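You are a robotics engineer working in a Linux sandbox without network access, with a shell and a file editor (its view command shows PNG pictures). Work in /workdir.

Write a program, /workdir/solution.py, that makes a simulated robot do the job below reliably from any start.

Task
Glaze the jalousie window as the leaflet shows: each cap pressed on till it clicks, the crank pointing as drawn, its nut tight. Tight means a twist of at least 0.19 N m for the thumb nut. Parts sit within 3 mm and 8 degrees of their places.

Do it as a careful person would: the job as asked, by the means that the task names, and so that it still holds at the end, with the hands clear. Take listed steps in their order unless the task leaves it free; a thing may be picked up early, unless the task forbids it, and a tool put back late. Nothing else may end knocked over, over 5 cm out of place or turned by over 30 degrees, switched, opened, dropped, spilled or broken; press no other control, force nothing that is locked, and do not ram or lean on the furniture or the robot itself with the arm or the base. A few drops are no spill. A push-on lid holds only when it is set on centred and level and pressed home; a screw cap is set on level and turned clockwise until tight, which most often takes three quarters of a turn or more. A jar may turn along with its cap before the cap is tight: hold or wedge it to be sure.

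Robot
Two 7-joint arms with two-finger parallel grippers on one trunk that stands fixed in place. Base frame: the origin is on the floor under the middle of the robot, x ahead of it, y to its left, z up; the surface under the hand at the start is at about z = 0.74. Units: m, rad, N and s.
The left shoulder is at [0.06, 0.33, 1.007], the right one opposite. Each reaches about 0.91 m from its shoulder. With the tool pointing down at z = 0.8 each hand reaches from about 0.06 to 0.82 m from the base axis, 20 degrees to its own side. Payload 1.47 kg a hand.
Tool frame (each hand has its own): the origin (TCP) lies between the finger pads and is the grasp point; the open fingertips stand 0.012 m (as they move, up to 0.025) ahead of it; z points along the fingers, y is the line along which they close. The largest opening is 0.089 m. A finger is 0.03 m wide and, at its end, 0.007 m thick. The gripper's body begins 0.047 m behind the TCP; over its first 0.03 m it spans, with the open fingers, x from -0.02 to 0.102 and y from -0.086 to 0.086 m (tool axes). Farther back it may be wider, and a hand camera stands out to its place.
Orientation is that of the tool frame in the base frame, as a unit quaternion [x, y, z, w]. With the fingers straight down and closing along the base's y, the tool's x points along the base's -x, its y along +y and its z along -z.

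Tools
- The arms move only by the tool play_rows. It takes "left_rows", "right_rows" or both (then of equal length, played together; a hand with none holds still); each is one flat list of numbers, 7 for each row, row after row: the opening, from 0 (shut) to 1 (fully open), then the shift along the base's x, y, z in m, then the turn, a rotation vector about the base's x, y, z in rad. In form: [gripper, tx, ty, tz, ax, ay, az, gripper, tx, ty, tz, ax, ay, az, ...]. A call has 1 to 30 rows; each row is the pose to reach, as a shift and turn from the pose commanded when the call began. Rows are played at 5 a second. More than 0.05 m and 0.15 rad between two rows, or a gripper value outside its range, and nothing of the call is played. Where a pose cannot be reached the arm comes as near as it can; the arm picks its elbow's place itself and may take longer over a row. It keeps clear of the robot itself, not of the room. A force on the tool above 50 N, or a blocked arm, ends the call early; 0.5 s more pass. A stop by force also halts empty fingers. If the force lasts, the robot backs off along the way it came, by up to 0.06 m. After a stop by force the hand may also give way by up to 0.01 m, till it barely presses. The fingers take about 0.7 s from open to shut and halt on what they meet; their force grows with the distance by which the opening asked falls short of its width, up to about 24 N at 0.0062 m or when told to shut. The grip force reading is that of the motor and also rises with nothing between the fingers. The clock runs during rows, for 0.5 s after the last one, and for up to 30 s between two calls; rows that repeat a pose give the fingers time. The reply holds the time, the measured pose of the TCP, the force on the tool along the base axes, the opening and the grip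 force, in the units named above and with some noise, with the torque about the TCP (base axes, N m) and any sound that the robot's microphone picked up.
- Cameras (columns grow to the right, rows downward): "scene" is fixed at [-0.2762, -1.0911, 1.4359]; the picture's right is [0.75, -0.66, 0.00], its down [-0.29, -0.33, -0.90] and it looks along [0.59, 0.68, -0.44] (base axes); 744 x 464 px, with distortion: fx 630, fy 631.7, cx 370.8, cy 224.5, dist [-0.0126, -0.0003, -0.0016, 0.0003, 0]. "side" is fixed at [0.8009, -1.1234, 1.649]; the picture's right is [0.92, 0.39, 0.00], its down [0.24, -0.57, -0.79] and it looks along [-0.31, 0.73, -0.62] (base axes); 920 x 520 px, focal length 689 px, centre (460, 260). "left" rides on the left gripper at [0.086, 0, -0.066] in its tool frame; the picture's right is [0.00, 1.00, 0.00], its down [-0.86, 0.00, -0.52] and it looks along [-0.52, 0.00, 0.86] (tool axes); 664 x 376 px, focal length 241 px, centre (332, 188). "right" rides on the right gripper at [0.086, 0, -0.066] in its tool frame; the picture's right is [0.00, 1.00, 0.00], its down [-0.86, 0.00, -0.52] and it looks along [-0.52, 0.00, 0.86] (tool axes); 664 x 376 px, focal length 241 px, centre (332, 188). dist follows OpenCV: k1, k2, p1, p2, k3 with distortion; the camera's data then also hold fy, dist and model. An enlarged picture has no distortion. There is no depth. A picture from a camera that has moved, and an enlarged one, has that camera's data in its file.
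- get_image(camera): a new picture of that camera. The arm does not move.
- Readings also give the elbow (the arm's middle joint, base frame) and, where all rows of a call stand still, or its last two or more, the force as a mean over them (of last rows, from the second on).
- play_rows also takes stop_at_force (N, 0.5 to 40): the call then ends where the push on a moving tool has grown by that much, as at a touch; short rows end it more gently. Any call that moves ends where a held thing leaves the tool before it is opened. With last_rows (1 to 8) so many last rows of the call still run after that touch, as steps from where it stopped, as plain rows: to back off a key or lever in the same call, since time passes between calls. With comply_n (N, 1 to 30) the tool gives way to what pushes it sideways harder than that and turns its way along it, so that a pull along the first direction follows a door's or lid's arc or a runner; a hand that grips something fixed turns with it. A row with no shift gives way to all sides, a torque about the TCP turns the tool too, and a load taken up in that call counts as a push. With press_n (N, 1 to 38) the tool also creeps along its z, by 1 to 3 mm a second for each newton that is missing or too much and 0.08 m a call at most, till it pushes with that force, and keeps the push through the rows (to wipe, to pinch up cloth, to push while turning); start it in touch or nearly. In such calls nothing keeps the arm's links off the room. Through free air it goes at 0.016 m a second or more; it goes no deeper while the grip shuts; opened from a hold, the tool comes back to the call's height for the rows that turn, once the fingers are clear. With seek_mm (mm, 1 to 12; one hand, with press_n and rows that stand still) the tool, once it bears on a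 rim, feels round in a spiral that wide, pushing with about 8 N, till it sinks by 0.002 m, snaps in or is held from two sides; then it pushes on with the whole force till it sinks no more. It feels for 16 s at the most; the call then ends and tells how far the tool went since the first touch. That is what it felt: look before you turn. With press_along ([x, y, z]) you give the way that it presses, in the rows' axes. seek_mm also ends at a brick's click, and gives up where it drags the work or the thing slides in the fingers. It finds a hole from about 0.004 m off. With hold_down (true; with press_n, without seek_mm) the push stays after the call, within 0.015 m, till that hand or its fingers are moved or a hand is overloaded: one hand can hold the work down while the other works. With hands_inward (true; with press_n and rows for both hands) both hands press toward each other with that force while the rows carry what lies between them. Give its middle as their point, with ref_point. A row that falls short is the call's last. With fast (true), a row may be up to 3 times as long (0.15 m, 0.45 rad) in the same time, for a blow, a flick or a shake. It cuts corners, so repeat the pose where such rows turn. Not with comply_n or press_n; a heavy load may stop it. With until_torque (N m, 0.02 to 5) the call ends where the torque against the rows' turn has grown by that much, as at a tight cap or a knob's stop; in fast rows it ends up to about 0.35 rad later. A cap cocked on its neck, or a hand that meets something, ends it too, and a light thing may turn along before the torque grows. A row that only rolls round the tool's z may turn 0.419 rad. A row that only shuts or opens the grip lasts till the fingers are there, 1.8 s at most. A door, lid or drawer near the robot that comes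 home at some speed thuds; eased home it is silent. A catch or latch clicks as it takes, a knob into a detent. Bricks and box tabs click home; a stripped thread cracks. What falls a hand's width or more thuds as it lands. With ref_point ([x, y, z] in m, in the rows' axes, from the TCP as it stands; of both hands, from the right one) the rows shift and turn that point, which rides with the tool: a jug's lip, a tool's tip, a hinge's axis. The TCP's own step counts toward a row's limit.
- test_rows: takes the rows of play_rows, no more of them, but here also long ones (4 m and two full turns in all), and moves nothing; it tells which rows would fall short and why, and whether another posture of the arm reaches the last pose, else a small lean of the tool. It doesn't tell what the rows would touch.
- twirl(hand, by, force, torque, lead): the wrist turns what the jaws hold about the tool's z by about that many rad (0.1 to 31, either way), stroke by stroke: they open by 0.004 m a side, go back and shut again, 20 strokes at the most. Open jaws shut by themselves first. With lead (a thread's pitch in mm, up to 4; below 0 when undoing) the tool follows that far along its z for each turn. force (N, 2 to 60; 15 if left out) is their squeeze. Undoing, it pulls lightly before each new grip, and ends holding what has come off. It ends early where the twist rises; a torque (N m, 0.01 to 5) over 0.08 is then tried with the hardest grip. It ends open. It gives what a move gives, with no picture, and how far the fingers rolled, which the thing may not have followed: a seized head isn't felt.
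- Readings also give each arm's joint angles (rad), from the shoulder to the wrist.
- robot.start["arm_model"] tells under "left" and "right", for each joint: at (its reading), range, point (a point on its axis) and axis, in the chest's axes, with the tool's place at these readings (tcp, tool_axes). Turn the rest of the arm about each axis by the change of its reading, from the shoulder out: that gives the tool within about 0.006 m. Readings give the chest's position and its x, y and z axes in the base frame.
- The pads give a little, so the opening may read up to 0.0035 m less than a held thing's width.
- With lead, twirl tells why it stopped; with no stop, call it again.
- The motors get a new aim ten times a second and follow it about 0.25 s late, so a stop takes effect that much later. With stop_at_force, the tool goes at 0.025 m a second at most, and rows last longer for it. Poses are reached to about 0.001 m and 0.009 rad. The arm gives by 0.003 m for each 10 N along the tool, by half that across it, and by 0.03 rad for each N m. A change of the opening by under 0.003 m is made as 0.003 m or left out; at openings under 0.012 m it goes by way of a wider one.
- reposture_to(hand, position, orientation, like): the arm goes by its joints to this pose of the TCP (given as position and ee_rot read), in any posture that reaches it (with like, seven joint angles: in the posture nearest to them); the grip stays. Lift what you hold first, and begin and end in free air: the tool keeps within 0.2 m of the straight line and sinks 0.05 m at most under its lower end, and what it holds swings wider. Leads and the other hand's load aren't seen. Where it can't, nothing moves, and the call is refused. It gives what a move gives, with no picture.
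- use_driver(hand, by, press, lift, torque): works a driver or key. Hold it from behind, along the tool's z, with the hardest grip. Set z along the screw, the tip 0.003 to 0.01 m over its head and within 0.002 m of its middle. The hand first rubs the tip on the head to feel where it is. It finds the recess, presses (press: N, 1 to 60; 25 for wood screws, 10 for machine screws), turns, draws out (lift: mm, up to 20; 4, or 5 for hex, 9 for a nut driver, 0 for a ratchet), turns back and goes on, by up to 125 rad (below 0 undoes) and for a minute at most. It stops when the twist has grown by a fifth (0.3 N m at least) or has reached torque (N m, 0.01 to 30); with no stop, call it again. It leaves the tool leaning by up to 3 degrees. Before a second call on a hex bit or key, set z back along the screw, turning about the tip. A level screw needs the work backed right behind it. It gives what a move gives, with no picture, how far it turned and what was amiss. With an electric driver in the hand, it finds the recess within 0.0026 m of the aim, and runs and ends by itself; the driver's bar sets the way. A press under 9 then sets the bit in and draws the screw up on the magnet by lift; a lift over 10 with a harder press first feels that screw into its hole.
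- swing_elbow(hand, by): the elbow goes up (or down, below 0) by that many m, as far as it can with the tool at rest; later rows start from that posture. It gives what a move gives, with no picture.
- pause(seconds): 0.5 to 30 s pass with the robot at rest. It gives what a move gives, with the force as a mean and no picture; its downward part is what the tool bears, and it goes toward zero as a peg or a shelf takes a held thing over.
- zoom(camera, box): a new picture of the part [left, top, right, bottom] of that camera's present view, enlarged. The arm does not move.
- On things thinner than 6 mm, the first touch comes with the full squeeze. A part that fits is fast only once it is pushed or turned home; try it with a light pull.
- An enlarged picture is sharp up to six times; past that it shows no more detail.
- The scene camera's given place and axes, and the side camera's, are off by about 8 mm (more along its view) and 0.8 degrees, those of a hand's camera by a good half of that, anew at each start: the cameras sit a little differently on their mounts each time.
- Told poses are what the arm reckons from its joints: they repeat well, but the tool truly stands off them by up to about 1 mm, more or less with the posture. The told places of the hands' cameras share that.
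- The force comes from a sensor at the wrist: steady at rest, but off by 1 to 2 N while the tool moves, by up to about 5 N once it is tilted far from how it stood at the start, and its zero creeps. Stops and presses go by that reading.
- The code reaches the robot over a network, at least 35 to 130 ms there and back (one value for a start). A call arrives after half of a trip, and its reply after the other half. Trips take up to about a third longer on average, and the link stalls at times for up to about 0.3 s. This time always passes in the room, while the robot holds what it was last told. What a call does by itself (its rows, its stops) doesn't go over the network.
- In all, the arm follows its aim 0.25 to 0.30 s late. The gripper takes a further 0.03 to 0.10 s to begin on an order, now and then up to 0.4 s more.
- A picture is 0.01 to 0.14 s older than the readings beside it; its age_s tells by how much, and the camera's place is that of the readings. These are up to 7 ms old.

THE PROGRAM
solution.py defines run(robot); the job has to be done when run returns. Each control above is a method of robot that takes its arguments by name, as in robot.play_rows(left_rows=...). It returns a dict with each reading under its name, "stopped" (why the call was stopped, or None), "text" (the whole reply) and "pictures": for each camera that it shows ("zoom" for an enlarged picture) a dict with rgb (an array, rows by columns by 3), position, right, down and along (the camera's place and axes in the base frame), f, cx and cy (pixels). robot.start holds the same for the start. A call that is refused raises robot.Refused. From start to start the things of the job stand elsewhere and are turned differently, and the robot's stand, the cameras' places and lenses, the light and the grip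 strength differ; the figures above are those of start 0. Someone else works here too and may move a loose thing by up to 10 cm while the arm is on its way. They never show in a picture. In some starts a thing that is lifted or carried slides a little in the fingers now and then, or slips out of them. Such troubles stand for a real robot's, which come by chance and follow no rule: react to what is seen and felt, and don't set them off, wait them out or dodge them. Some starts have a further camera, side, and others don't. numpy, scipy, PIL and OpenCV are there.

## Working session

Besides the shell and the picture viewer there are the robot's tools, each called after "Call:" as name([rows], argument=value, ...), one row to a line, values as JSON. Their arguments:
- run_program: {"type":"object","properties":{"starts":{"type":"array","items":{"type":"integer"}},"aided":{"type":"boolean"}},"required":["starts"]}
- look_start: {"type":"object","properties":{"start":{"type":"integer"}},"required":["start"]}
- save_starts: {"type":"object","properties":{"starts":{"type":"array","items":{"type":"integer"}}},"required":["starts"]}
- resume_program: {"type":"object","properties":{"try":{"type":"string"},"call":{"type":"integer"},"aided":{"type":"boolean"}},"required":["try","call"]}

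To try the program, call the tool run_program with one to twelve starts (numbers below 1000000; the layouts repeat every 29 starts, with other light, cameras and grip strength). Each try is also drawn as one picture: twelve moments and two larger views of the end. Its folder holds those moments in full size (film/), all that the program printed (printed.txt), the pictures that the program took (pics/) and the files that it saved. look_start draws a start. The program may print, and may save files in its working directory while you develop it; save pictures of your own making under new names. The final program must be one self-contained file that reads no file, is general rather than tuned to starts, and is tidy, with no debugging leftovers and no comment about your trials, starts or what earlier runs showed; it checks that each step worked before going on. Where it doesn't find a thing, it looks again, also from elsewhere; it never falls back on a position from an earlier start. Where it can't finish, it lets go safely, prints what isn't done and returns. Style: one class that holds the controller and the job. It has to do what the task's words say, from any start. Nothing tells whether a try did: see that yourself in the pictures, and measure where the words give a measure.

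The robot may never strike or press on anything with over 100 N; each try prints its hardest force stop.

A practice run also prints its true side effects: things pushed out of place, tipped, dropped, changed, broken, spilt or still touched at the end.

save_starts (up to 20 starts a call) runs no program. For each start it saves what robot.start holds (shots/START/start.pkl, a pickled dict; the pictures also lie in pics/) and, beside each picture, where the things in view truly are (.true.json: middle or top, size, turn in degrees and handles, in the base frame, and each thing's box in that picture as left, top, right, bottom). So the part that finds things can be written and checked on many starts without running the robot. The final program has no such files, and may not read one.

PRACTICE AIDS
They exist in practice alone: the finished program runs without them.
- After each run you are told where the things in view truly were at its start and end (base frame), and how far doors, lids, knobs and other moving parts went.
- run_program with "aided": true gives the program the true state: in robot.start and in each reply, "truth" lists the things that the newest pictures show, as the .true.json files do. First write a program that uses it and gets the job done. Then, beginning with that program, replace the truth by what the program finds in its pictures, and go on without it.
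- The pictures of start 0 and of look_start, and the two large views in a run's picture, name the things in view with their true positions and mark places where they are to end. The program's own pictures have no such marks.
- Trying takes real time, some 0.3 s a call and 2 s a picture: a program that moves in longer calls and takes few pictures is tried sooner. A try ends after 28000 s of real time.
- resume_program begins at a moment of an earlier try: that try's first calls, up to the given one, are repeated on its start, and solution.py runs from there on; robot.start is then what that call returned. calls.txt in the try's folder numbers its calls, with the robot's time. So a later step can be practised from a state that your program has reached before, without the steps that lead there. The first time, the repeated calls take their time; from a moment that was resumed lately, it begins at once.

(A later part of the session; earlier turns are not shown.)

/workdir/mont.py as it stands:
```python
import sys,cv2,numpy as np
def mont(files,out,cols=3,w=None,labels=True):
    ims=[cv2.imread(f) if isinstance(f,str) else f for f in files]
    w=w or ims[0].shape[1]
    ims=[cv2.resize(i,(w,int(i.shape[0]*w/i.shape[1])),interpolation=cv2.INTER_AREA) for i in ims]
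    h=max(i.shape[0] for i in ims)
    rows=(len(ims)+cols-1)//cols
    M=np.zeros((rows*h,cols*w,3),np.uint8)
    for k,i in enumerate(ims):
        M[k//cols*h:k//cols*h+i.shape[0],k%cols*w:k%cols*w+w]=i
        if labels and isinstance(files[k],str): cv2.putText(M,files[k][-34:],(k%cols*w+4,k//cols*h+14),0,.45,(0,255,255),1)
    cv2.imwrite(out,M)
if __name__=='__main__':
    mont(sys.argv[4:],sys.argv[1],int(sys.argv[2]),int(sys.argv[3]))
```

```bash
cd /workdir; W=190 ./sm 030
```

```text
### 030_start29  == the_thumb_nut: call 496 t=603 real=521
slat 2: the slat does not go down its slot
The window is glazed.
### 030_start30  == the_thumb_nut: call 492 t=616 real=528
The window is glazed.
### 030_start32  == the_thumb_nut: call 633 t=773 real=670
clearing the frame: the fingers did not shut on the cap
clearing the frame: no part that is needed is in sight and in reach
the thumb nut: the nut does not go on
The window is glazed.
### 030_start33  == slat_4: call 300 t=360 real=316
clearing the frame: a crank is no longer where it lay
slat 2: the slat does not go down its slot
slat 4: the slat does not sit in the fingers as it should
slat 4: the slat does not go down its slot
slat 4: the slat does not go down its slot
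slat 4: the slat does not sit in the fingers as it should
slat 4: the slat does not sit in the fingers as it should
slat 4: the slat does not sit in the fingers as it should
Not done: slat 4, far cap 1, far cap 2, far cap 3, far cap 4, near cap 1, near cap 2, near cap 3, near cap 4, the crank, the thumb nut
### 030_start36  == the_thumb_nut: call 614 t=692 real=596
clearing the frame: a nut is no longer where it lay
clearing the frame: a nut is no longer where it lay
clearing the frame: a nut is no longer where it lay
clearing the frame: a nut is no longer where it lay
clearing the frame: a nut is no longer where it lay
The window is glazed.
### 030_start37  == the_crank: call 698 t=802 real=692
clearing the frame: no part that is needed is in sight and in reach
clearing the frame: a crank is no longer where it lay
clearing the frame: a crank is no longer where it lay
far cap 1: a cap is no longer where it lay
 [489] t=578.7 play_rows {'fast': False} STOP stopped in row 1 (right hand): the force on the tool passed its limit at 50 N (the readings are from after the stop) []
near cap 2: the right hand did not get through: stopped in row 1 (right hand): the force on the tool passed its limit at 50 N (the readings are from after the stop)
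the crank: the crank is not where it was put
the crank: no part that is needed is in sight and in reach
the crank: no part that is needed is in sight and in reach
the crank: no part that is needed is in sight and in reach
the crank: no part that is needed is in sight and in reach
the crank: no part that is needed is in sight and in reach
Not done: the crank, the thumb nut
### 030_start38  == the_thumb_nut: call 482 t=606 real=502
The window is glazed.
### 030_start39  == the_thumb_nut: call 659 t=823 real=656
clearing the frame: a cap is no longer where it lay
 [98] t=95.9 play_rows {'fast': False} STOP stopped in row 1 (right hand): the held thing left the tool []
clearing the frame: the cap slipped from the fingers
near cap 1: the cap does not go on
near cap 4: the fingers did not shut on the cap
near cap 4: the fingers did not shut on the cap
near cap 4: the fingers did not shut on the cap
near cap 4: the fingers did not shut on the cap
near cap 4: the fingers did not shut on the cap
 [539] t=650.3 play_rows {'fast': True} STOP stopped in row 10 (right hand): the held thing left the tool ['heard: thud']
the crank: the crank slipped from the fingers
The window is glazed.
### 030_start40  == clearing_the_frame: call 92 t=96 real=92
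clearing the frame: there is no free place for the crank
clearing the frame: there is no free place for the crank
clearing the frame: there is no free place for the crank
clearing the frame: there is no free place for the crank
clearing the frame: there is no free place for the crank
clearing the frame: there is no free place for the crank
Not done: clearing the frame, slat 1, slat 2, slat 3, slat 4, far cap 1, far cap 2, far cap 3, far cap 4, near cap 1, near cap 2, near cap 3, near cap 4, the crank, the thumb nut
### 030_start41  == the_thumb_nut: call 547 t=617 real=511
 [432] t=506.6 play_rows {'fast': True} STOP stopped in row 1 (right hand): the held thing left the tool []
the thumb nut: the nut slipped from the fingers
the thumb nut: no part that is needed is in sight and in reach
the thumb nut: no part that is needed is in sight and in reach
the thumb nut: no part that is needed is in sight and in reach
the thumb nut: no part that is needed is in sight and in reach
the thumb nut: no part that is needed is in sight and in reach
Not done: the thumb nut
### 030_start42  == the_thumb_nut: call 639 t=771 real=639
far cap 4: a cap is no longer where it lay
near cap 2: the cap does not go on
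near cap 2: the cap does not go on
The window is glazed.
### 030_start43  == slat_2: call 232 t=274 real=240
clearing the frame: a nut is no longer where it lay
 [170] t=196.0 play_rows {'fast': False} STOP stopped in row 4 (left hand): the held thing left the tool []
slat 2: the slat slipped from the fingers
slat 2: the slats are not in sight
slat 2: the slats are not in sight
slat 2: the slats are not in sight
slat 2: the slats are not in sight
slat 2: the slats are not in sight
Not done: slat 2, slat 3, slat 4, far cap 1, far cap 2, far cap 3, far cap 4, near cap 1, near cap 2, near cap 3, near cap 4, the crank, the thumb nut
```

```bash
cd /workdir; W=150 ./lg runs/030_start33 | sed -n '/== clearing/,$p' | head -90; echo ------; W=150 ./lg runs/030_start43 | sed -n '/== slat_1/,$p' | grep -v "find_holder\|listcomp" | head -30
```

```text
== clearing_the_frame: call 135 t=162 real=145
 fit#61 [140] take_slat m0.29 n131 d [-0.2 -0.9 -0. -0.1 0. -0.3]
 fit#62 [148] sight_frame m0.28 n968 d [1. 1.1 1.5 -0.1 -0.1 -0.1]
 fit#63 [149] sight_frame m0.29 n835 d [0.5 0.4 -0.5 0.1 -0. -0.1]
 fit#64 [149] slat_from_side m0.39 n117 d [-2.1 0.6 1.1 0.1 0. 0. ]
 fit#65 [151] sight_frame m0.29 n791 d [0.5 0.4 -0.2 0. -0.1 -0.1]
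 fit#66 [151] slat_from_side m0.44 n114 d [-1. 0.7 -2.9 0.1 0.5 -0. ]
 [157] t=192.1 {f: 5} STOP row 9 force []
 [157] lower to -6.0 f5 -> 0.2 [-0. -0.4 0.2 -0. 0.2 0. ] [-0.6, 0.0, -2.5] STOP
 fit#67 [160] sight_frame m0.23 n526 d [0.6 0.2 -0.5 -0.1 -0.1 -0.1]
 fit#68 [160] slat_from_side m0.33 n78 d [0. 0.1 0.4 0. -0. 0. ]
== slat_1: call 160 t=194 real=171
 fit#69 [165] take_slat m0.27 n132 d [-2.1 -0.6 0. -0.2 0. -0.1]
 fit#70 [172] sight_frame m0.30 n901 d [0.5 1.1 2.5 0. -0.1 -0.1]
 fit#71 [173] sight_frame m0.27 n826 d [0.3 0.6 -1.2 -0. 0. -0.1]
 fit#72 [173] slat_from_side m0.34 n117 d [0.4 0.3 -3.9 0. 0.2 0. ]
 fit#73 [177] sight_frame m0.27 n790 d [0.3 0.6 -1.3 -0. 0. -0.1]
 fit#74 [177] slat_from_side m0.22 n113 d [-0.2 0.1 1.9 -0. -0. -0. ]
 [180] lower to 8.0 f12 -> 12.9 [0.6 0.2 12.9 0.3 -0.1 0. ] [-2.9, 0.4, 4.3] 
slat 2: the slat does not go down its slot
 fit#75 [188] sight_frame m0.30 n900 d [0.3 1. 2.5 0. -0.1 -0.1]
 fit#76 [189] sight_frame m0.27 n829 d [0.4 0.8 -1.2 -0. 0. -0.2]
 fit#77 [189] slat_from_side m0.35 n120 d [-0.3 0.2 -13.6 0. 0.2 -0. ]
 fit#78 [193] sight_frame m0.26 n789 d [0.4 0.8 -1.2 -0. 0. -0.2]
 fit#79 [193] slat_from_side m0.47 n115 d [-0.1 0.2 -2.5 0. 0.1 -0. ]
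 [198] t=245.3 {f: 5} STOP row 9 force []
 [198] lower to -6.0 f5 -> 1.5 [-0.3 0.3 1.5 0.1 -0.1 0.1] [0.6, 0.4, -2.9] STOP
 fit#80 [201] sight_frame m0.23 n569 d [0.2 0.6 -0.8 -0. 0. -0.1]
 fit#81 [201] slat_from_side m0.39 n78 d [0. 0.5 1.1 0.2 0.1 -0. ]
== slat_2: call 201 t=248 real=218
 fit#82 [206] take_slat m0.35 n133 d [-2.7 -0.2 -0. -0.4 0. -0.2]
 fit#83 [215] sight_frame m0.28 n832 d [0.3 1. 1.3 -0.1 -0.1 -0.2]
 fit#84 [216] sight_frame m0.30 n737 d [-0.2 1.7 -0.4 -0.1 -0. -0.1]
 fit#85 [216] slat_from_side m0.42 n118 d [1.8 -0.1 0.3 0. -0.6 0. ]
 fit#86 [220] sight_frame m0.30 n723 d [-0.1 1.5 0.1 -0.1 -0.1 -0.1]
 fit#87 [220] slat_from_side m0.55 n111 d [-0.4 -0.1 -2.7 0. 0.4 0. ]
 [226] t=278.6 {f: 5} STOP row 10 force []
 [226] lower to -6.0 f5 -> -0.1 [0.3 -0.5 -0.1 -0.1 -0.1 -0.3] [1.0, 0.4, -3.0] STOP
 fit#88 [229] sight_frame m0.26 n595 d [0. 1.2 0.4 -0.1 -0.1 -0.1]
 fit#89 [229] slat_from_side m0.70 n78 d [-0. 0.2 -0.4 0.1 0.3 -0. ]
== slat_3: call 229 t=281 real=245
 fit#90 [234] take_slat m0.57 n133 d [-2.4 -0.9 0. -1.1 0. -0.1]
 fit#91 [243] sight_frame m0.30 n685 d [0.2 1.3 1.3 -0. -0. -0.2]
 fit#92 [244] sight_frame m0.34 n516 d [-0.4 1.9 0. -0. 0. -0.1]
 fit#93 [244] slat_from_side m0.16 n118 d [3. 0. -0.6 -0. 0.8 -0. ]
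slat 4: the slat does not sit in the fingers as it should
 fit#94 [251] sight_frame m0.29 n694 d [0.1 1.1 1.1 -0. -0.1 -0.2]
 fit#95 [252] sight_frame m0.33 n516 d [-0.3 1.9 0. -0. 0. -0.1]
 fit#96 [252] slat_from_side m0.22 n118 d [2.6 0. -0.9 -0. 0.5 -0. ]
 fit#97 [256] sight_frame m0.32 n504 d [-0.2 1.8 0.2 -0. 0. -0.1]
 fit#98 [256] slat_from_side m0.32 n112 d [-0.6 -0.1 -0.8 -0. -0.1 0. ]
 [260] t=317.3 {f: 12} STOP row 17 force []
 [260] lower to 8.0 f12 -> 30.7 [0.7 -0.7 30.7 -0.4 -0.2 0.2] [1.0, 0.1, -2.6] STOP
slat 4: the slat does not go down its slot
 fit#99 [268] sight_frame m0.29 n692 d [0.1 1. 1.2 -0. -0. -0.2]
 fit#100 [269] sight_frame m0.33 n518 d [-0.4 1.9 0.2 -0. 0. -0.1]
 fit#101 [269] slat_from_side m0.20 n116 d [0.5 -0. 1.3 -0. 0.3 -0. ]
 fit#102 [272] sight_frame m0.32 n506 d [-0.2 1.8 0.4 -0. 0. -0.1]
 fit#103 [272] slat_from_side m0.30 n111 d [-0.3 -0. -0.1 -0. -0.1 0. ]
 [275] t=336.7 {f: 12} STOP row 16 force []
 [275] lower to 8.0 f12 -> 34.5 [0.9 -0.6 34.5 -0.2 -0.3 0. ] [0.9, 0.6, -2.4] STOP
slat 4: the slat does not go down its slot
 fit#104 [283] sight_frame m0.28 n682 d [0.2 1.1 1. -0. -0. -0.2]
 fit#105 [284] sight_frame m0.33 n516 d [-0. 2. 0. -0. -0. -0.1]
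 fit#106 [284] slat_from_side m0.19 n119 d [0.8 0. -0.1 -0. 0.6 -0. ]
slat 4: the slat does not sit in the fingers as it should
 fit#107 [291] sight_frame m0.30 n680 d [0. 1.2 1.3 -0. -0. -0.1]
 fit#108 [292] sight_frame m0.33 n517 d [-0.3 1.8 0.2 -0. 0. -0.1]
 fit#109 [292] slat_from_side m0.17 n116 d [-0.4 -0. 1.2 0. -0. 0. ]
slat 4: the slat does not sit in the fingers as it should
 fit#110 [299] sight_frame m0.30 n684 d [0. 1.2 1.3 -0.1 -0.1 -0.1]
 fit#111 [300] sight_frame m0.33 n515 d [-0.4 2. 0.1 -0. 0. -0.1]
 fit#112 [300] slat_from_side m0.16 n119 d [0.8 -0.1 0.1 -0. 1.4 -0. ]
slat 4: the slat does not sit in the fingers as it should
== slat_4: call 300 t=360 real=316
Not done: slat 4, far cap 1, far cap 2, far cap 3, far cap 4, near cap 1, near cap 2, near cap 3, near cap 4, the crank, the thumb nut
------
== slat_1: call 159 t=184 real=157
 fit#58 [164] take_slat m0.32 n72 d [-0.4 -0.2 -0.1 -0. -0. 0.3]
 [170] t=196.0 {'fast': False} STOP stopped in row 4 (left hand): the held thing left the tool; the commanded pose is now the measured one []
slat 2: the slat slipped from the fingers
slat 2: the slats are not in sight
slat 2: the slats are not in sight
slat 2: the slats are not in sight
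slat 2: the slats are not in sight
slat 2: the slats are not in sight
== slat_2: call 232 t=274 real=240
Not done: slat 2, slat 3, slat 4, far cap 1, far cap 2, far cap 3, far cap 4, near cap 1, near cap 2, near cap 3, near cap 4, the crank, the thumb nut
```

```bash
cd /workdir; rm -f v/a.png; d=runs/030_start33/fit; python3 mont.py v/a.png 2 760 $d/074.jpg $d/093.jpg $d/103.jpg $d/112.jpg; W=150 ./lg runs/030_start43 | sed -n '/== slat_1/,$p' | grep "find_holder\|listcomp" | head -12; W=150 ./lg runs/030_start29 | grep -B8 -A10 "does not go down"
```

```text
 fit#59 [175] find_holder m0.09 n309 d [5.3 3.7 0. -0. -0. -0.1]
 fit#60 [175] find_holder m0.09 n304 d [5.2 3.6 0. -0. -0. -0.1]
 fit#61 [175] find_holder m0.08 n311 d [2. -0.4 -0. -0. 0. 0.2]
 fit#62 [175] find_holder m0.09 n306 d [-6.5 3.7 0. -0. -0. -0. ]
 fit#63 [175] find_holder m0.10 n301 d [-6.6 3.6 0. -0. -0. -0.1]
 fit#64 [175] find_holder m0.07 n297 d [-9. -0.2 -0.1 -0. 0. 0.1]
 fit#65 [175] find_holder m0.07 n285 d [-2.4 3.8 0. -0. 0. 0. ]
 fit#66 [175] find_holder m0.07 n272 d [5.5 -0.5 0. 0. -0. -0. ]
 fit#67 [175] find_holder m0.08 n269 d [5.9 -0.4 0. -0. 0. 0. ]
 fit#68 [178] find_holder m0.34 n182 d [8.6 0. -0.1 -0. 0. 0. ]
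 fit#69 [178] find_holder m0.49 n178 d [8.4 -0.2 -0.2 0. 0. 0.1]
 fit#70 [178] find_holder m0.33 n175 d [6.8 -0.1 -0. 0. 0. 0.1]
 fit#39 [134] sight_frame m0.34 n798 d [0.2 0.3 -1. 0. 0.1 -0.1]
 fit#40 [134] slat_from_side m0.55 n119 d [0.4 0.3 -0.7 0.1 0. -0. ]
 [140] t=160.3 {f: 5} STOP row 5 force []
 [140] lower to -6.0 f5 -> 6.3 [0.2 -0.1 6.3 0.1 -0.1 0.2] [0.3, -0.8, -2.8] STOP
 [141] t=161.6 {f: 5} STOP row 4 force []
 [141] lower to -6.0 f5 -> 6.4 [0.4 -0.5 6.4 -0. -0.1 0.2] [0.1, -0.5, -2.5] STOP
 [142] t=162.9 {f: 5} STOP row 4 force []
 [142] lower to -6.0 f5 -> 6.4 [-0.3 -0. 6.4 0.1 -0.1 0.1] [0.0, -1.0, -2.4] STOP
slat 2: the slat does not go down its slot
 fit#41 [150] sight_frame m0.30 n868 d [-0.6 2.2 -0.4 0.1 -0.1 0. ]
 fit#42 [151] sight_frame m0.35 n833 d [-0.1 0.3 -1.4 0. 0.1 -0. ]
 fit#43 [151] slat_from_side m0.46 n121 d [0.1 0.6 -4.8 0. 0.2 0. ]
 fit#44 [154] sight_frame m0.33 n794 d [-0.3 0.5 -0.6 -0.1 -0.1 0. ]
 fit#45 [154] slat_from_side m0.55 n120 d [1.7 0.2 -0.4 0.1 0.1 -0. ]
 [160] t=186.3 {f: 5} STOP row 9 force []
 [160] lower to -6.0 f5 -> 0.7 [-0.5 -0.5 0.7 0.2 0. -0.1] [-0.1, -2.8, -2.7] STOP
 fit#46 [163] sight_frame m0.34 n578 d [-0.2 0.2 -0.5 -0. -0. 0. ]
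 fit#47 [163] slat_from_side m0.41 n78 d [0. 0.5 1.1 0.1 0.4 -0. ]
== slat_2: call 163 t=188 real=169
```

View /workdir/v/a.png

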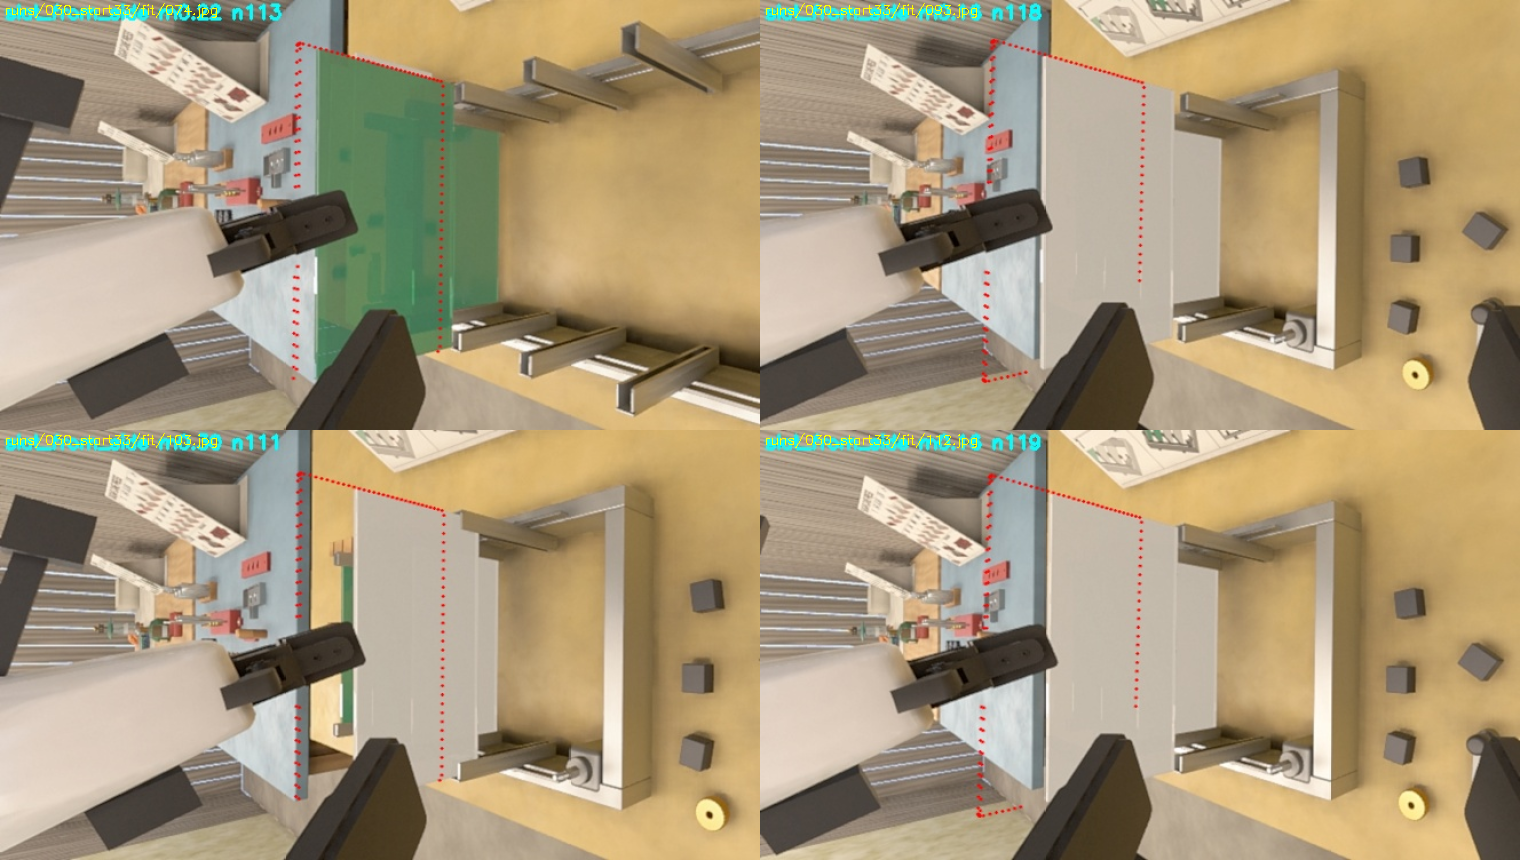

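```bash
cd /workdir; sed -n 162,172p runs/030_start43/calls.txt | cut -c1-300; rm -f v/a.png; d=runs/030_start33/fit; python3 mont.py v/a.png 2 700 $d/072.jpg runs/030_start29/fit/040.jpg runs/030_start43/fit/058.jpg runs/030_start43/fit/059.jpg runs/030_start43/fit/069.jpg runs/030_start43/fit/078.jpg;  W=150 ./lg runs/030_start43 | grep "find_holder" | awk 'NR%9==2'
```

```text
162 185.1 s test_rows
163 186.9 s play_rows
164 187.1 s get_image
165 188.3 s play_rows
166 189.2 s play_rows
167 190.1 s play_rows
168 192.9 s play_rows
169 194.2 s play_rows
170 196.0 s play_rows
171 197.1 s play_rows
172 198.9 s play_rows
 fit#4 [35] find_holder m0.37 n303 d [15.9 0.2 -0. 0. 0. 0.2]
 fit#28 [98] find_holder m0.32 n360 d [-2.2 0.4 -0. 0. -0. 0. ]
 fit#60 [175] find_holder m0.09 n304 d [5.2 3.6 0. -0. -0. -0.1]
 fit#69 [178] find_holder m0.49 n178 d [8.4 -0.2 -0.2 0. 0. 0.1]
 fit#78 [181] find_holder m0.15 n287 d [3.6 -1.5 -0. 0. -0. -0. ]
 fit#87 [184] find_holder m0.21 n318 d [-3.7 0.2 -0.1 0. 0. 0.1]
 fit#96 [187] find_holder m0.09 n315 d [0.3 -1.9 -0. 0. -0. 0. ]
 fit#105 [190] find_holder m0.53 n176 d [6. -0. -0.1 0. 0. 0.1]
 fit#114 [193] find_holder m0.16 n288 d [4.6 -1.5 0. 0. -0. -0.1]
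 fit#123 [196] find_holder m0.23 n312 d [6. -0.2 -0.1 0. -0. 0.1]
 fit#132 [199] find_holder m0.09 n315 d [0.2 0.2 0. 0. -0. -0.1]
 fit#141 [202] find_holder m0.50 n188 d [8.5 0.1 -0.2 0. 0. 0.1]
 fit#150 [205] find_holder m0.16 n287 d [2.5 -0.2 0. 0. -0. 0. ]
 fit#159 [208] find_holder m0.22 n314 d [6.1 -0.2 -0.1 0. 0. 0.1]
 fit#168 [211] find_holder m0.10 n316 d [2.8 -1.9 -0. 0. -0. 0. ]
 fit#177 [214] find_holder m0.48 n170 d [8.1 0. -0.1 0. 0. 0.1]
 fit#186 [217] find_holder m0.15 n264 d [-7.9 -1.3 0. 0. 0. 0. ]
 fit#195 [220] find_holder m0.24 n312 d [-3.6 -0.3 -0.1 0. -0. 0.2]
 fit#204 [223] find_holder m0.09 n316 d [2.9 -1.7 0. 0. -0. 0.2]
 fit#213 [226] find_holder m0.51 n182 d [8.9 -0.3 -0.2 0. 0. 0.1]
 fit#222 [229] find_holder m0.14 n287 d [4.2 0.3 0. 0. -0. -0.1]
 fit#231 [232] find_holder m0.24 n311 d [-1.3 0.1 -0.1 0. -0. 0.2]
```

View /workdir/v/a.png

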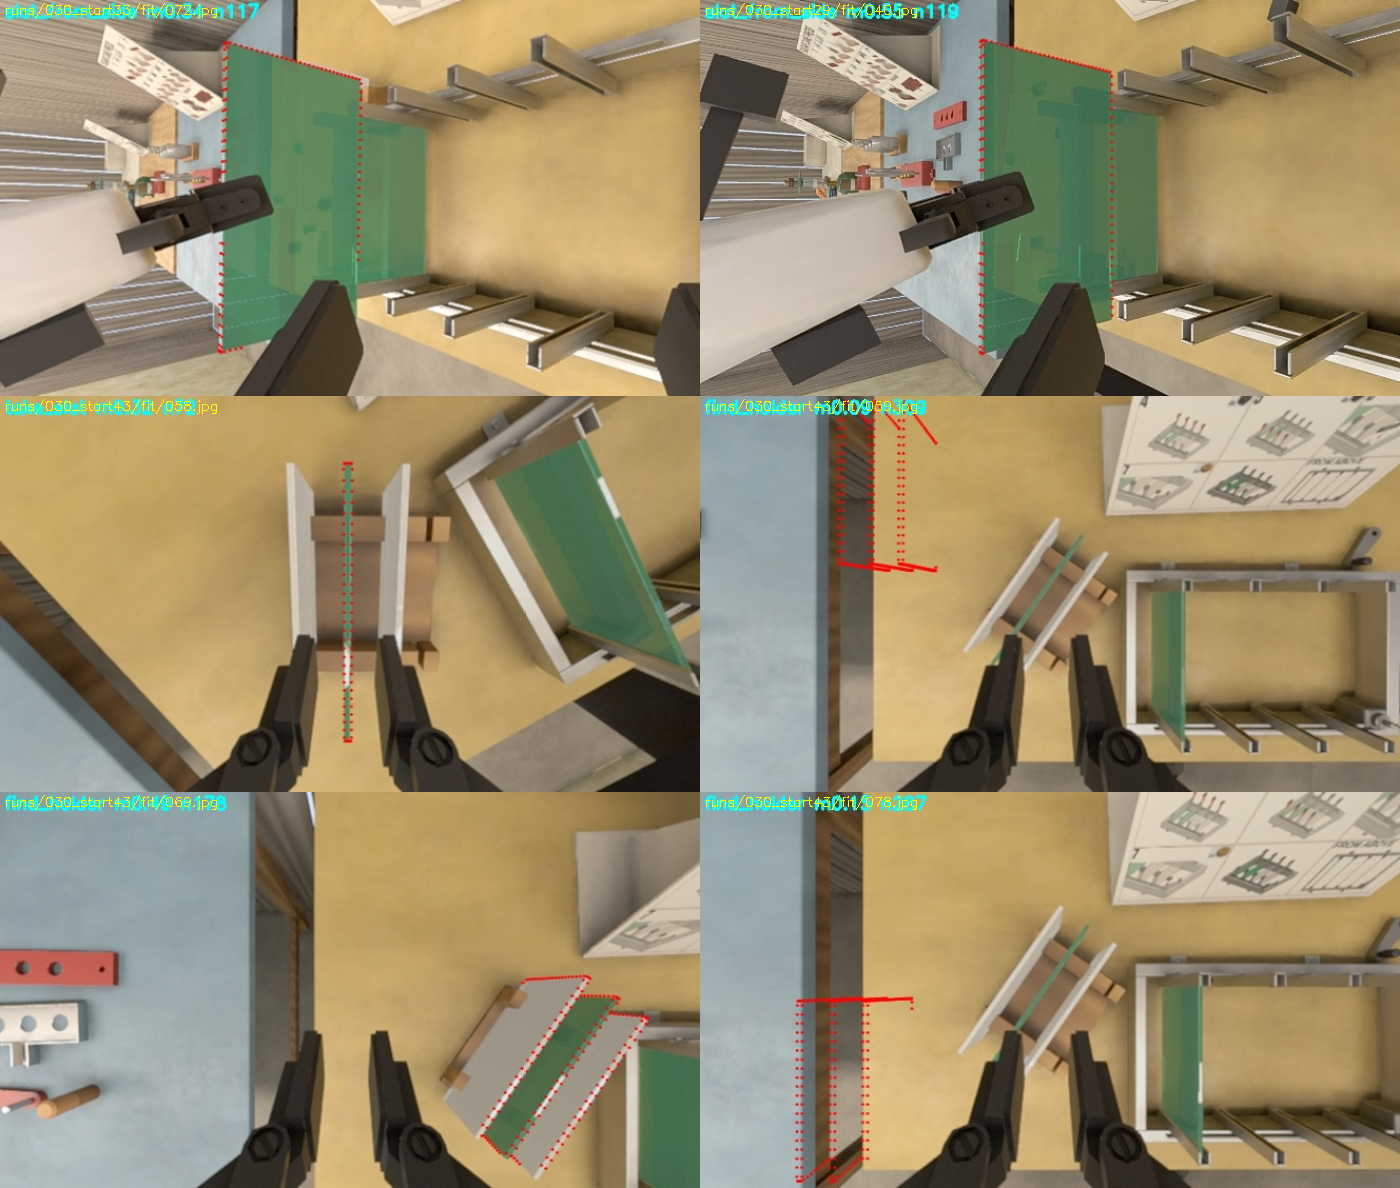

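```bash
cd /workdir; f() { W=150 ./lg runs/030_start$1 | grep -v "find_holder\|sight_frame"; }; f 36 | grep -B3 "no longer"; echo -----37; f 37 | grep -B4 "^clearing"; f 37 | grep -B9 -A12 "passed its limit at 50 N (the readings are from after the stop) \[" ; f 37 | grep -B16 "not where it was put"
```

```text
 part#34 cap True m0.56 g0.55 n119 [384.1 -253.9 739.6 75. ]
 take [60] nut at [461.7 -156.4 0. ] right cost 0.1 pitch 0 slide 0 w 25 open 39 head 60
 part#35 nut False m0.45 g0.23 n104 [463. -155.6 739.8 0. ]
clearing the frame: a nut is no longer where it lay
--
 part#58 cap True m0.56 g0.56 n119 [383.7 -253.8 739.7 75.1]
 take [89] nut at [461.9 -156.4 0. ] right cost 0.1 pitch 0 slide 0 w 25 open 39 head 60
 part#59 nut False m0.44 g0.29 n104 [463.1 -156.2 739.8 0. ]
clearing the frame: a nut is no longer where it lay
--
 part#82 cap True m0.56 g0.56 n119 [383.7 -253.6 739.7 75. ]
 take [118] nut at [461.9 -156.4 0. ] right cost 0.1 pitch 0 slide 0 w 25 open 39 head 60
 part#83 nut False m0.43 g0.33 n104 [463.2 -155.7 739.8 0. ]
clearing the frame: a nut is no longer where it lay
--
 part#106 cap True m0.57 g0.55 n119 [384. -254.2 739.7 75.1]
 take [147] nut at [461.8 -156.4 0. ] right cost 0.1 pitch 0 slide 0 w 25 open 39 head 60
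 part#107 nut False m0.44 g0.28 n104 [463.2 -155.6 739.8 0. ]
clearing the frame: a nut is no longer where it lay
--
 part#130 cap True m0.56 g0.56 n119 [384.3 -253.6 739.7 75.1]
 take [176] nut at [462.2 -156.3 0. ] right cost 0.1 pitch 0 slide 0 w 25 open 39 head 60
 part#131 nut False m0.42 g0.34 n104 [462.9 -156. 739.8 0. ]
clearing the frame: a nut is no longer where it lay
-----37
 [117] t=138.6 {f: 2.5} STOP row 23 force []
 [117] lower to -8.0 f2.5 -> 0.0 [-1.5 -0.2 0. -0.1 0.2 -0.1] [0.7, 0.4, 0.4] STOP
 drag [119] right crank [561. -161.3 -161.9] [-27.7 11.5 0. ] 0 0
 part#41 crank True m0.33 g0.63 n201 [560.9 -160.4 738.7 -162. ]
clearing the frame: no part that is needed is in sight and in reach
--
 part#68 cap False m0.10 g0.30 n119 [551.2 -638.4 738.5 0.2]
 part#70 cap True m0.49 g0.90 n119 [300.8 -218.2 738.5 43.2]
 take [163] crank at [534.6 -149.4 -162. ] right cost 1.2 pitch 30 slide 0 w 24 open 38 head 18
 part#71 crank False m0.25 g0.88 n190 [534. -148.5 738.6 -162.2]
clearing the frame: a crank is no longer where it lay
--
 part#92 cap True m0.61 g0.57 n119 [366.7 -272.3 738.5 0.4]
 part#94 cap True m0.50 g0.90 n119 [300.4 -218.1 738.5 43.2]
 take [194] crank at [534.8 -149.6 -162. ] right cost 1.6 pitch 20 slide 0 w 24 open 45 head 8
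 part#95 crank False m0.24 g0.84 n192 [533.8 -148.3 738.6 -162. ]
clearing the frame: a crank is no longer where it lay
 [553] lower to 2.6 f3 -> 2.5 [-0.3 0.2 2.5 -0.2 -0.2 0.3] [1.2, 0.1, 0.0] 
 [554] t=664.4 {f: 15} STOP row 9 force ['heard: snap']
 [554] lower to -18.0 f15 -> 1.2 [0.1 0.1 1.2 0.1 -0.4 -0.4] [1.3, -0.1, 0.7] STOP
 fit#211 [557] confirm m0.67 n92 d [-0.2 1.2 3.2 -0.5 2.8 -0. ]
== near_cap_4: call 557 t=666 real=584
 take [557] crank at [501.2 -347.7 179.8] right cost 0.0 pitch 20 slide 0 w 24 open 38 head -0
 part#212 crank True m0.30 g0.81 n194 [499.3 -345.7 738.6 179.6]
 lifted t= 676.8 24.4 28.2 [1.5, -1.2, 0.2]
 fit#214 [570] check_load m0.34 n153 d [0.6 0.2 -1. -0. -0.4 -0.5]
 fit#215 [570] aim m0.29 n216 d [-0.2 0.3 -0. 0. 0. -0. ]
 [574] lower to 19.3 f3 -> 19.1 [0.9 0.2 19.1 0.1 -0.2 0.4] [0.5, -1.0, -0.9] 
 [575] t=689.5 {f: 3} STOP row 4 force []
 [575] lower to 8.5 f3 -> 10.9 [-0.2 0.1 10.9 0.1 -0. -0.2] [0.2, -1.2, -0.6] STOP
 [576] t=692.8 {f: 5} STOP row 13 force []
 [576] lower to -5.0 f5 -> 1.6 [0. -0.1 1.6 0.1 -0.1 -0.2] [0.2, -1.1, 0.2] STOP
 fit#216 [579] confirm m0.22 n195 d [-1.2 1.5 1.4 0.3 4.4 -0.2]
the crank: the crank is not where it was put
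```

```bash
cd /workdir; f() { W=150 ./lg runs/030_start$1 | grep -v "find_holder\|sight_frame"; }; echo ----39; f 39 | grep -B3 "did not shut" | head -30;  f 39 | grep -B26 "does not go on" | grep -v "STOP row\|lower to 2.6" ; echo ---42;  f 42 | grep -B24 "does not go on" | grep -v "STOP row" | cut -c1-100 | grep -v "lower to 2.6 f3 -> [5-9]"; echo ---32; f 32 | grep -B5 "^clearing"; f 32 | grep -B24 "does not go on" | grep -v "STOP row" | cut -c1-100
```

```text
----39
== near_cap_3: call 425 t=493 real=414
 take [425] cap at [568.3 -300.9 154.2] right cost 3.8 pitch 20 slide -4 w 23 open 43 head 86
 part#141 cap True m0.48 g0.80 n119 [569.3 -300.1 740.2 154.6]
near cap 4: the fingers did not shut on the cap
--
 part#145 cap True m0.66 g0.79 n84 [567.7 -301. 740.1 -24.8]
 take [439] cap at [567.7 -301. -24.8] right cost 4.9 pitch 0 slide -4 w 23 open 43 head 87
 part#146 cap True m0.58 g0.86 n72 [568.7 -299.9 740.1 -25.1]
near cap 4: the fingers did not shut on the cap
--
 part#150 cap True m0.61 g0.80 n84 [568.4 -300.9 740.1 -23.4]
 take [455] cap at [568.4 -300.9 -23.4] right cost 4.4 pitch 0 slide 0 w 23 open 43 head -91
 part#151 cap True m0.53 g0.67 n119 [568. -299.9 740.1 -23.1]
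near cap 4: the fingers did not shut on the cap
--
 part#155 cap True m0.66 g0.79 n83 [565.8 -300.7 740.1 -21.1]
 take [471] cap at [565.8 -300.7 -21.1] right cost 4.9 pitch 40 slide -4 w 23 open 43 head 91
 part#156 cap True m0.62 g0.98 n94 [567.5 -299.8 740.1 -21.1]
near cap 4: the fingers did not shut on the cap
--
 part#160 cap True m0.65 g0.83 n78 [566.6 -299.8 740.1 159.9]
 take [485] cap at [566.6 -299.8 159.9] right cost 5.9 pitch -20 slide 4 w 23 open 43 head -88
 part#161 cap True m0.50 g0.52 n119 [567.5 -299.1 740.2 160.1]
near cap 4: the fingers did not shut on the cap
 [317] lower to -18.0 f15 -> 0.4 [0.6 -0. 0.4 0.2 0. -0.1] [-1.0, -0.7, 1.2] STOP
 fit#122 [320] confirm m0.66 n92 d [0.3 0.5 3.8 -0.8 2. -0.4]
== far_cap_4: call 320 t=376 real=315
 take [320] cap at [413.6 -377.8 56.2] right cost 0.1 pitch 20 slide 0 w 20 open 34 head 56
 part#123 cap True m0.52 g0.82 n92 [415.7 -377.3 740.1 55.8]
 lifted t= 385.5 20.0 27.9 [-0.7, 0.6, 0.6]
 fit#125 [332] check_load m0.66 n79 d [0.8 0.6 -0.5 -0. -0.6 -0. ]
 fit#126 [332] aim m0.29 n167 d [-0.5 0.1 0. -0. -0. -0. ]
near cap 1: the cap does not go on
---42
== near_cap_1: call 350 t=426 real=356
 take [350] cap at [642.2 -385.5 118.1] right cost 0.7 pitch 20 slide 0 w 23 open 37 head 28
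 part#107 cap True m0.53 g0.78 n94 [643.4 -384.6 739.3 118.3]
 lifted t= 435.7 22.8 28.0 [-0.2, -0.2, 0.0]
 fit#109 [361] check_load m0.54 n79 d [0.3 0.5 -0.4 -0. -1.4 0. ]
 fit#110 [361] aim m0.29 n154 d [0.5 0. 0. -0. 0. -0. ]
 [365] lower to 2.6 f3 -> 10.1 [-0.3 0.6 10.1 0.3 0. -0.2] [-1.4, 0.0, -0.7] STOP
 [405] lower to 2.6 f3 -> 11.6 [-1. 0.7 11.5 0.1 -0. -0.1] [-0.6, 0.9, 0.4] STOP
near cap 2: the cap does not go on
 fit#112 [411] check_load m0.36 n79 d [0. -0.1 2.4 0. -1. -0. ]
 fit#113 [411] aim m0.29 n175 d [0.1 0.2 -0. 0.1 -0. -0. ]
 [421] lower to 2.6 f3 -> 4.5 [0.3 -0.4 4.5 0. 0.2 -0.1] [0.0, -0.5, 0.4] STOP
 [429] lower to 2.6 f3 -> 4.4 [-0.5 0.3 4.4 0.1 0.1 -0.1] [-0.4, 0.5, 0.1] STOP
near cap 2: the cap does not go on
---32
 [96] lower to -8.0 f2.5 -> 17.6 [0.1 0.2 17.6 0.1 0.2 -0. ] [0.3, 0.4, 0.8] STOP
 [99] t=110.0 {f: 2.5} STOP row 19 force []
 [99] lower to -8.0 f2.5 -> 6.1 [-0. 0.2 6.1 -0.1 0. -0.1] [0.7, 0.2, 0.6] STOP
 take [101] cap at [489.6 -13.4 38.8] right cost 4.5 pitch 40 slide 0 w 23 open 43 head 151
 part#37 cap True m0.50 g0.99 n94 [490.6 -12.3 737. 40.2]
clearing the frame: the fingers did not shut on the cap
--
 part#56 cap True m0.57 g0.72 n119 [737.3 -50.2 737. 32. ]
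 part#58 nut True m0.33 g0.00 n100 [578.1 -285.4 737. 0. ]
 part#60 cap True m0.40 g0.61 n119 [471.1 -150.7 737. 110. ]
 drag [136] right cap [489.6 -12.8 40.4] [30. 0. 0.] 40 -4
 part#61 cap True m0.54 g0.98 n94 [490.7 -11.7 737.1 40.1]
clearing the frame: no part that is needed is in sight and in reach
== the_crank: call 499 t=598 real=525
 take [499] nut at [578.7 -284.2 0. ] right cost 0.0 pitch 0 slide 0 w 25 open 39 head 0
 part#168 nut True m0.33 g0.00 n104 [577.3 -283.5 737. 0. ]
 lifted t= 608.5 24.0 27.9 [0.4, 0.5, 0.0]
 fit#170 [512] check_load m0.17 n104 d [-1.2 -0. -0.4 0. 0. 0. ]
 fit#171 [512] aim m0.21 n55 d [0.2 -0.1 0. -0. -0. -0. ]
 [516] lower to 7.0 f3 -> 12.4 [-0.3 -0.2 12.4 -0. -0. -0.1] [-0.5, -0.1, 0.9] STOP
 [519] lower to 7.0 f3 -> 12.6 [-0.2 0.8 12.6 -0. 0.3 -0.1] [0.6, 0.3, 0.8] STOP
 [524] lower to 7.0 f3 -> 11.4 [-0.1 -0.3 11.4 -0. -0. 0.2] [0.4, 0.2, 0.1] STOP
 [527] lower to 7.0 f3 -> 12.6 [0.1 0.2 12.6 0.1 0.4 -0.3] [0.3, 0.2, 1.0] STOP
 [532] lower to 7.0 f3 -> 12.5 [0.1 -0.2 12.5 -0.1 -0.3 0.2] [0.6, 0.2, 0.6] STOP
 [537] lower to 7.0 f3 -> 12.7 [0.3 -0.6 12.7 -0. 0.3 -0.4] [0.4, -0.2, 0.8] STOP
 [541] lower to 7.0 f3 -> 12.6 [0.1 0.5 12.6 -0.1 -0.3 0.2] [0.4, 0.2, 0.8] STOP
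 [544] lower to 7.0 f3 -> 11.5 [-0. 0.5 11.5 -0. 0.3 0.2] [0.0, 0.6, 0.3] STOP
 [548] lower to 7.0 f3 -> 12.6 [0.3 0.1 12.6 -0.1 -0.1 0.2] [0.5, 0.2, 0.9] STOP
the thumb nut: the nut does not go on
```

```bash
cd /workdir; f() { W=150 ./lg runs/030_start$1 | grep -v "find_holder\|sight_frame"; }; f 42 | grep -A60 "fit#110" | grep -v "STOP row" | cut -c1-100 | head -42;  f 39 | grep -A60 "fit#126" | grep -v "STOP row" | cut -c1-100 | head -20; f 32 | grep -A8 "nut does not go on"; rm -f v/a.png; python3 mont.py v/a.png 3 560 runs/030_start42/fit/{109,110,112}.jpg runs/030_start39/fit/{125,126,128}.jpg runs/030_start32/fit/{170,171,173}.jpg
```

```text
 fit#110 [361] aim m0.29 n154 d [0.5 0. 0. -0. 0. -0. ]
 [365] lower to 2.6 f3 -> 10.1 [-0.3 0.6 10.1 0.3 0. -0.2] [-1.4, 0.0, -0.7] STOP
 [370] lower to 2.6 f3 -> 9.3 [-1.7 0.4 9.3 -0.1 0.2 0.2] [-4.4, -0.1, -0.1] STOP
 [375] lower to 2.6 f3 -> 7.1 [0.2 -0.5 7.1 -0.1 -0.2 0.1] [-0.4, 0.0, 0.5] STOP
 [380] lower to 2.6 f3 -> 9.9 [-0.1 -0.8 9.9 0.2 0.1 0.1] [-2.2, -3.5, 0.1] STOP
 [385] lower to 2.6 f3 -> 7.3 [-0.5 0.9 7.3 -0.1 0.1 -0. ] [-0.7, 2.2, 0.0] STOP
 [390] lower to 2.6 f3 -> 9.4 [-1.6 -1.3 9.4 -0.2 0.3 -0.2] [-1.7, -0.7, -0.7] STOP
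 [395] lower to 2.6 f3 -> 7.2 [0.1 -1.1 7.2 -0.2 -0.3 -0.1] [0.4, -2.9, 0.8] STOP
 [400] lower to 2.6 f3 -> 7.3 [0.1 0.9 7.3 0.3 -0. -0. ] [1.7, 3.4, -0.2] STOP
 [405] lower to 2.6 f3 -> 11.6 [-1. 0.7 11.5 0.1 -0. -0.1] [-0.6, 0.9, 0.4] STOP
near cap 2: the cap does not go on
 fit#112 [411] check_load m0.36 n79 d [0. -0.1 2.4 0. -1. -0. ]
 fit#113 [411] aim m0.29 n175 d [0.1 0.2 -0. 0.1 -0. -0. ]
 [413] lower to 2.6 f3 -> 7.8 [-0.2 0. 7.8 -0.3 -0.1 0.2] [-0.7, 0.0, -0.6] STOP
 [416] lower to 2.6 f3 -> 9.1 [-0.7 0.5 9.1 0.2 0. 0.1] [-0.9, -0.3, 0.1] STOP
 [421] lower to 2.6 f3 -> 4.5 [0.3 -0.4 4.5 0. 0.2 -0.1] [0.0, -0.5, 0.4] STOP
 [426] lower to 2.6 f3 -> 9.8 [0.8 -0.2 9.8 0. 0.1 0.3] [-0.4, 0.0, -0.2] STOP
 [429] lower to 2.6 f3 -> 4.4 [-0.5 0.3 4.4 0.1 0.1 -0.1] [-0.4, 0.5, 0.1] STOP
 [434] lower to 2.6 f3 -> 9.8 [0.2 0.9 9.8 0.1 0.1 -0.1] [-0.7, -0.1, 0.1] STOP
 [438] lower to 2.6 f3 -> 9.6 [-0.2 0.2 9.6 0.1 0.1 -0.1] [-0.4, 0.2, 0.4] STOP
 [443] lower to 2.6 f3 -> 6.5 [0.4 0.3 6.5 0.1 0.1 0.2] [-0.4, 1.2, -0.2] STOP
 [448] lower to 2.6 f3 -> 8.7 [-1. 0.3 8.7 0.1 0.2 -0.3] [-0.9, 0.0, 0.0] STOP
near cap 2: the cap does not go on
 [453] lower to -8.0 f2.5 -> 2.0 [-0.4 0. 2. -0.2 0.1 0.3] [-0.2, 0.1, -0.1] STOP
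 part#115 crank True m0.55 g0.67 n217 [721.2 -315.5 739.2 -129.5]
 part#116 nut True m0.36 g0.11 n104 [487.8 -393. 739.2 -0. ]
 part#117 cap True m0.52 g0.65 n119 [574.2 -270.6 739.2 0.2]
 part#118 cap True m0.52 g0.68 n119 [634.3 -271.3 739.2 0.4]
 part#120 cap True m0.48 g0.70 n119 [499.6 -285. 739.2 150.1]
 take [466] cap at [574.2 -270.6 0.2] right cost 0.7 pitch 20 slide 0 w 20 open 34 head 0
 part#121 cap True m0.55 g0.82 n92 [575.3 -270.1 739.3 0.4]
 lifted t= 551.8 19.9 27.5 [-0.1, -0.2, -0.5]
 fit#123 [477] check_load m0.60 n79 d [0.5 0.1 -0.3 -0. -0.7 0. ]
 fit#124 [477] aim m0.43 n168 d [-0.4 0.1 0.1 -0. -0. -0. ]
 [481] lower to 2.6 f3 -> 3.0 [0.3 0.2 3. 0.1 -0. -0.2] [-0.1, 0.0, -0.2] 
 [482] lower to -18.0 f15 -> 1.1 [-0. 0.2 1.1 0.1 0.1 -0.3] [-0.1, 0.2, 0.1] STOP
 fit#125 [485] confirm m0.62 n92 d [-0.1 0. 1.7 0.6 -0.5 -0.4]
== near_cap_2: call 485 t=565 real=483
 take [485] cap at [634.3 -271.3 0.4] right cost 0.7 pitch 20 slide 0 w 20 open 34 head 0
 [488] REPOSTURE [-0.007, -0.374, -0.195, 2.227, -0.005, 0.939, -0.204]
 part#126 cap True m0.57 g0.81 n92 [635.1 -271. 739.3 -0.1]
 fit#126 [332] aim m0.29 n167 d [-0.5 0.1 0. -0. -0. -0. ]
 [335] lower to 2.6 f3 -> 6.9 [-0.2 0.4 6.9 -0.2 0.2 -0.1] [-0.3, -0.2, 0.7] STOP
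 [340] lower to 2.6 f3 -> 6.4 [-0.5 -0.1 6.4 0.1 -0.1 -0.1] [-1.1, -0.1, 1.3] STOP
 [343] lower to 2.6 f3 -> 5.7 [0.9 -0.5 5.7 -0.3 0.2 0.5] [0.9, 0.7, 0.1] STOP
 [346] lower to 2.6 f3 -> 8.3 [0.4 0.5 8.3 0.1 -0.1 -0.1] [0.1, 0.5, 1.4] STOP
 [349] lower to 2.6 f3 -> 4.6 [-0.2 0.6 4.6 -0.3 0.2 -0.1] [0.4, 2.3, -0.4] STOP
 [354] lower to 2.6 f3 -> 8.3 [-0.1 -0.1 8.3 0.1 -0.1 -0.1] [-0.2, 0.0, 1.7] STOP
 [359] lower to 2.6 f3 -> 8.0 [0. 0.1 8. -0.1 0. 0.2] [0.1, 0.1, 1.7] STOP
 [364] lower to 2.6 f3 -> 7.1 [1. 0.4 7.1 -0. -0.2 0.2] [1.4, 2.3, 1.9] STOP
 [369] lower to 2.6 f3 -> 6.0 [-0.8 0.7 6. 0.2 -0.1 0.1] [-1.4, 0.5, -0.1] STOP
near cap 1: the cap does not go on
 fit#128 [375] check_load m0.64 n79 d [-0.2 -0.5 -0.1 0. -0.4 -0. ]
 fit#129 [375] aim m0.27 n175 d [-0.6 0. 0. -0. -0. -0. ]
 [379] lower to 2.6 f3 -> 2.4 [0.3 0.2 2.4 -0.1 -0.2 0.2] [0.1, 0.5, 1.0] 
 [380] lower to -18.0 f15 -> 1.3 [0. -0.1 1.3 -0.1 0.1 0.1] [0.5, 0.5, 1.2] STOP
 fit#130 [383] confirm m0.71 n92 d [0.3 -0.1 4.1 -0.4 2.1 0.3]
== near_cap_1: call 383 t=446 real=373
 take [383] cap at [524.2 -322.1 0.6] right cost 0.7 pitch 20 slide 0 w 20 open 34 head 1
 part#131 cap True m0.46 g0.83 n92 [525.1 -321. 740.2 -0. ]
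 lifted t= 456.7 20.0 27.8 [0.0, 0.2, 1.0]
the thumb nut: the nut does not go on
 fit#173 [554] check_load m0.14 n104 d [0.6 -0. -0.2 0. -0.6 0. ]
 fit#174 [554] aim m0.28 n55 d [-0.9 0.1 0. -0. -0. -0. ]
 [557] lower to 7.0 f3 -> 7.0 [-0.5 -0.2 7. -0.1 0.1 -0. ] [0.3, 0.3, 0.2] 
 [558] t=660.8 {f: 3} STOP row 3 force []
 [558] lower to 0.0 f3 -> 5.6 [-0.7 -0.6 5.6 -0.2 0.1 -0. ] [-0.5, -1.0, 1.1] STOP
 [610] t=748.7 {'until_torque': 0.08} STOP stopped in row 8 (right hand): the torque grew by the amount asked; the commanded pose is now the measured 
 [617] t=759.0 {'until_torque': 0.26} STOP stopped in row 12 (right hand): the torque grew by the amount asked; the commanded pose is now the measured
 [623] t=764.7 {'until_torque': 0.26} STOP stopped in row 3 (right hand): the torque grew by the amount asked; the commanded pose is now the measured 
```

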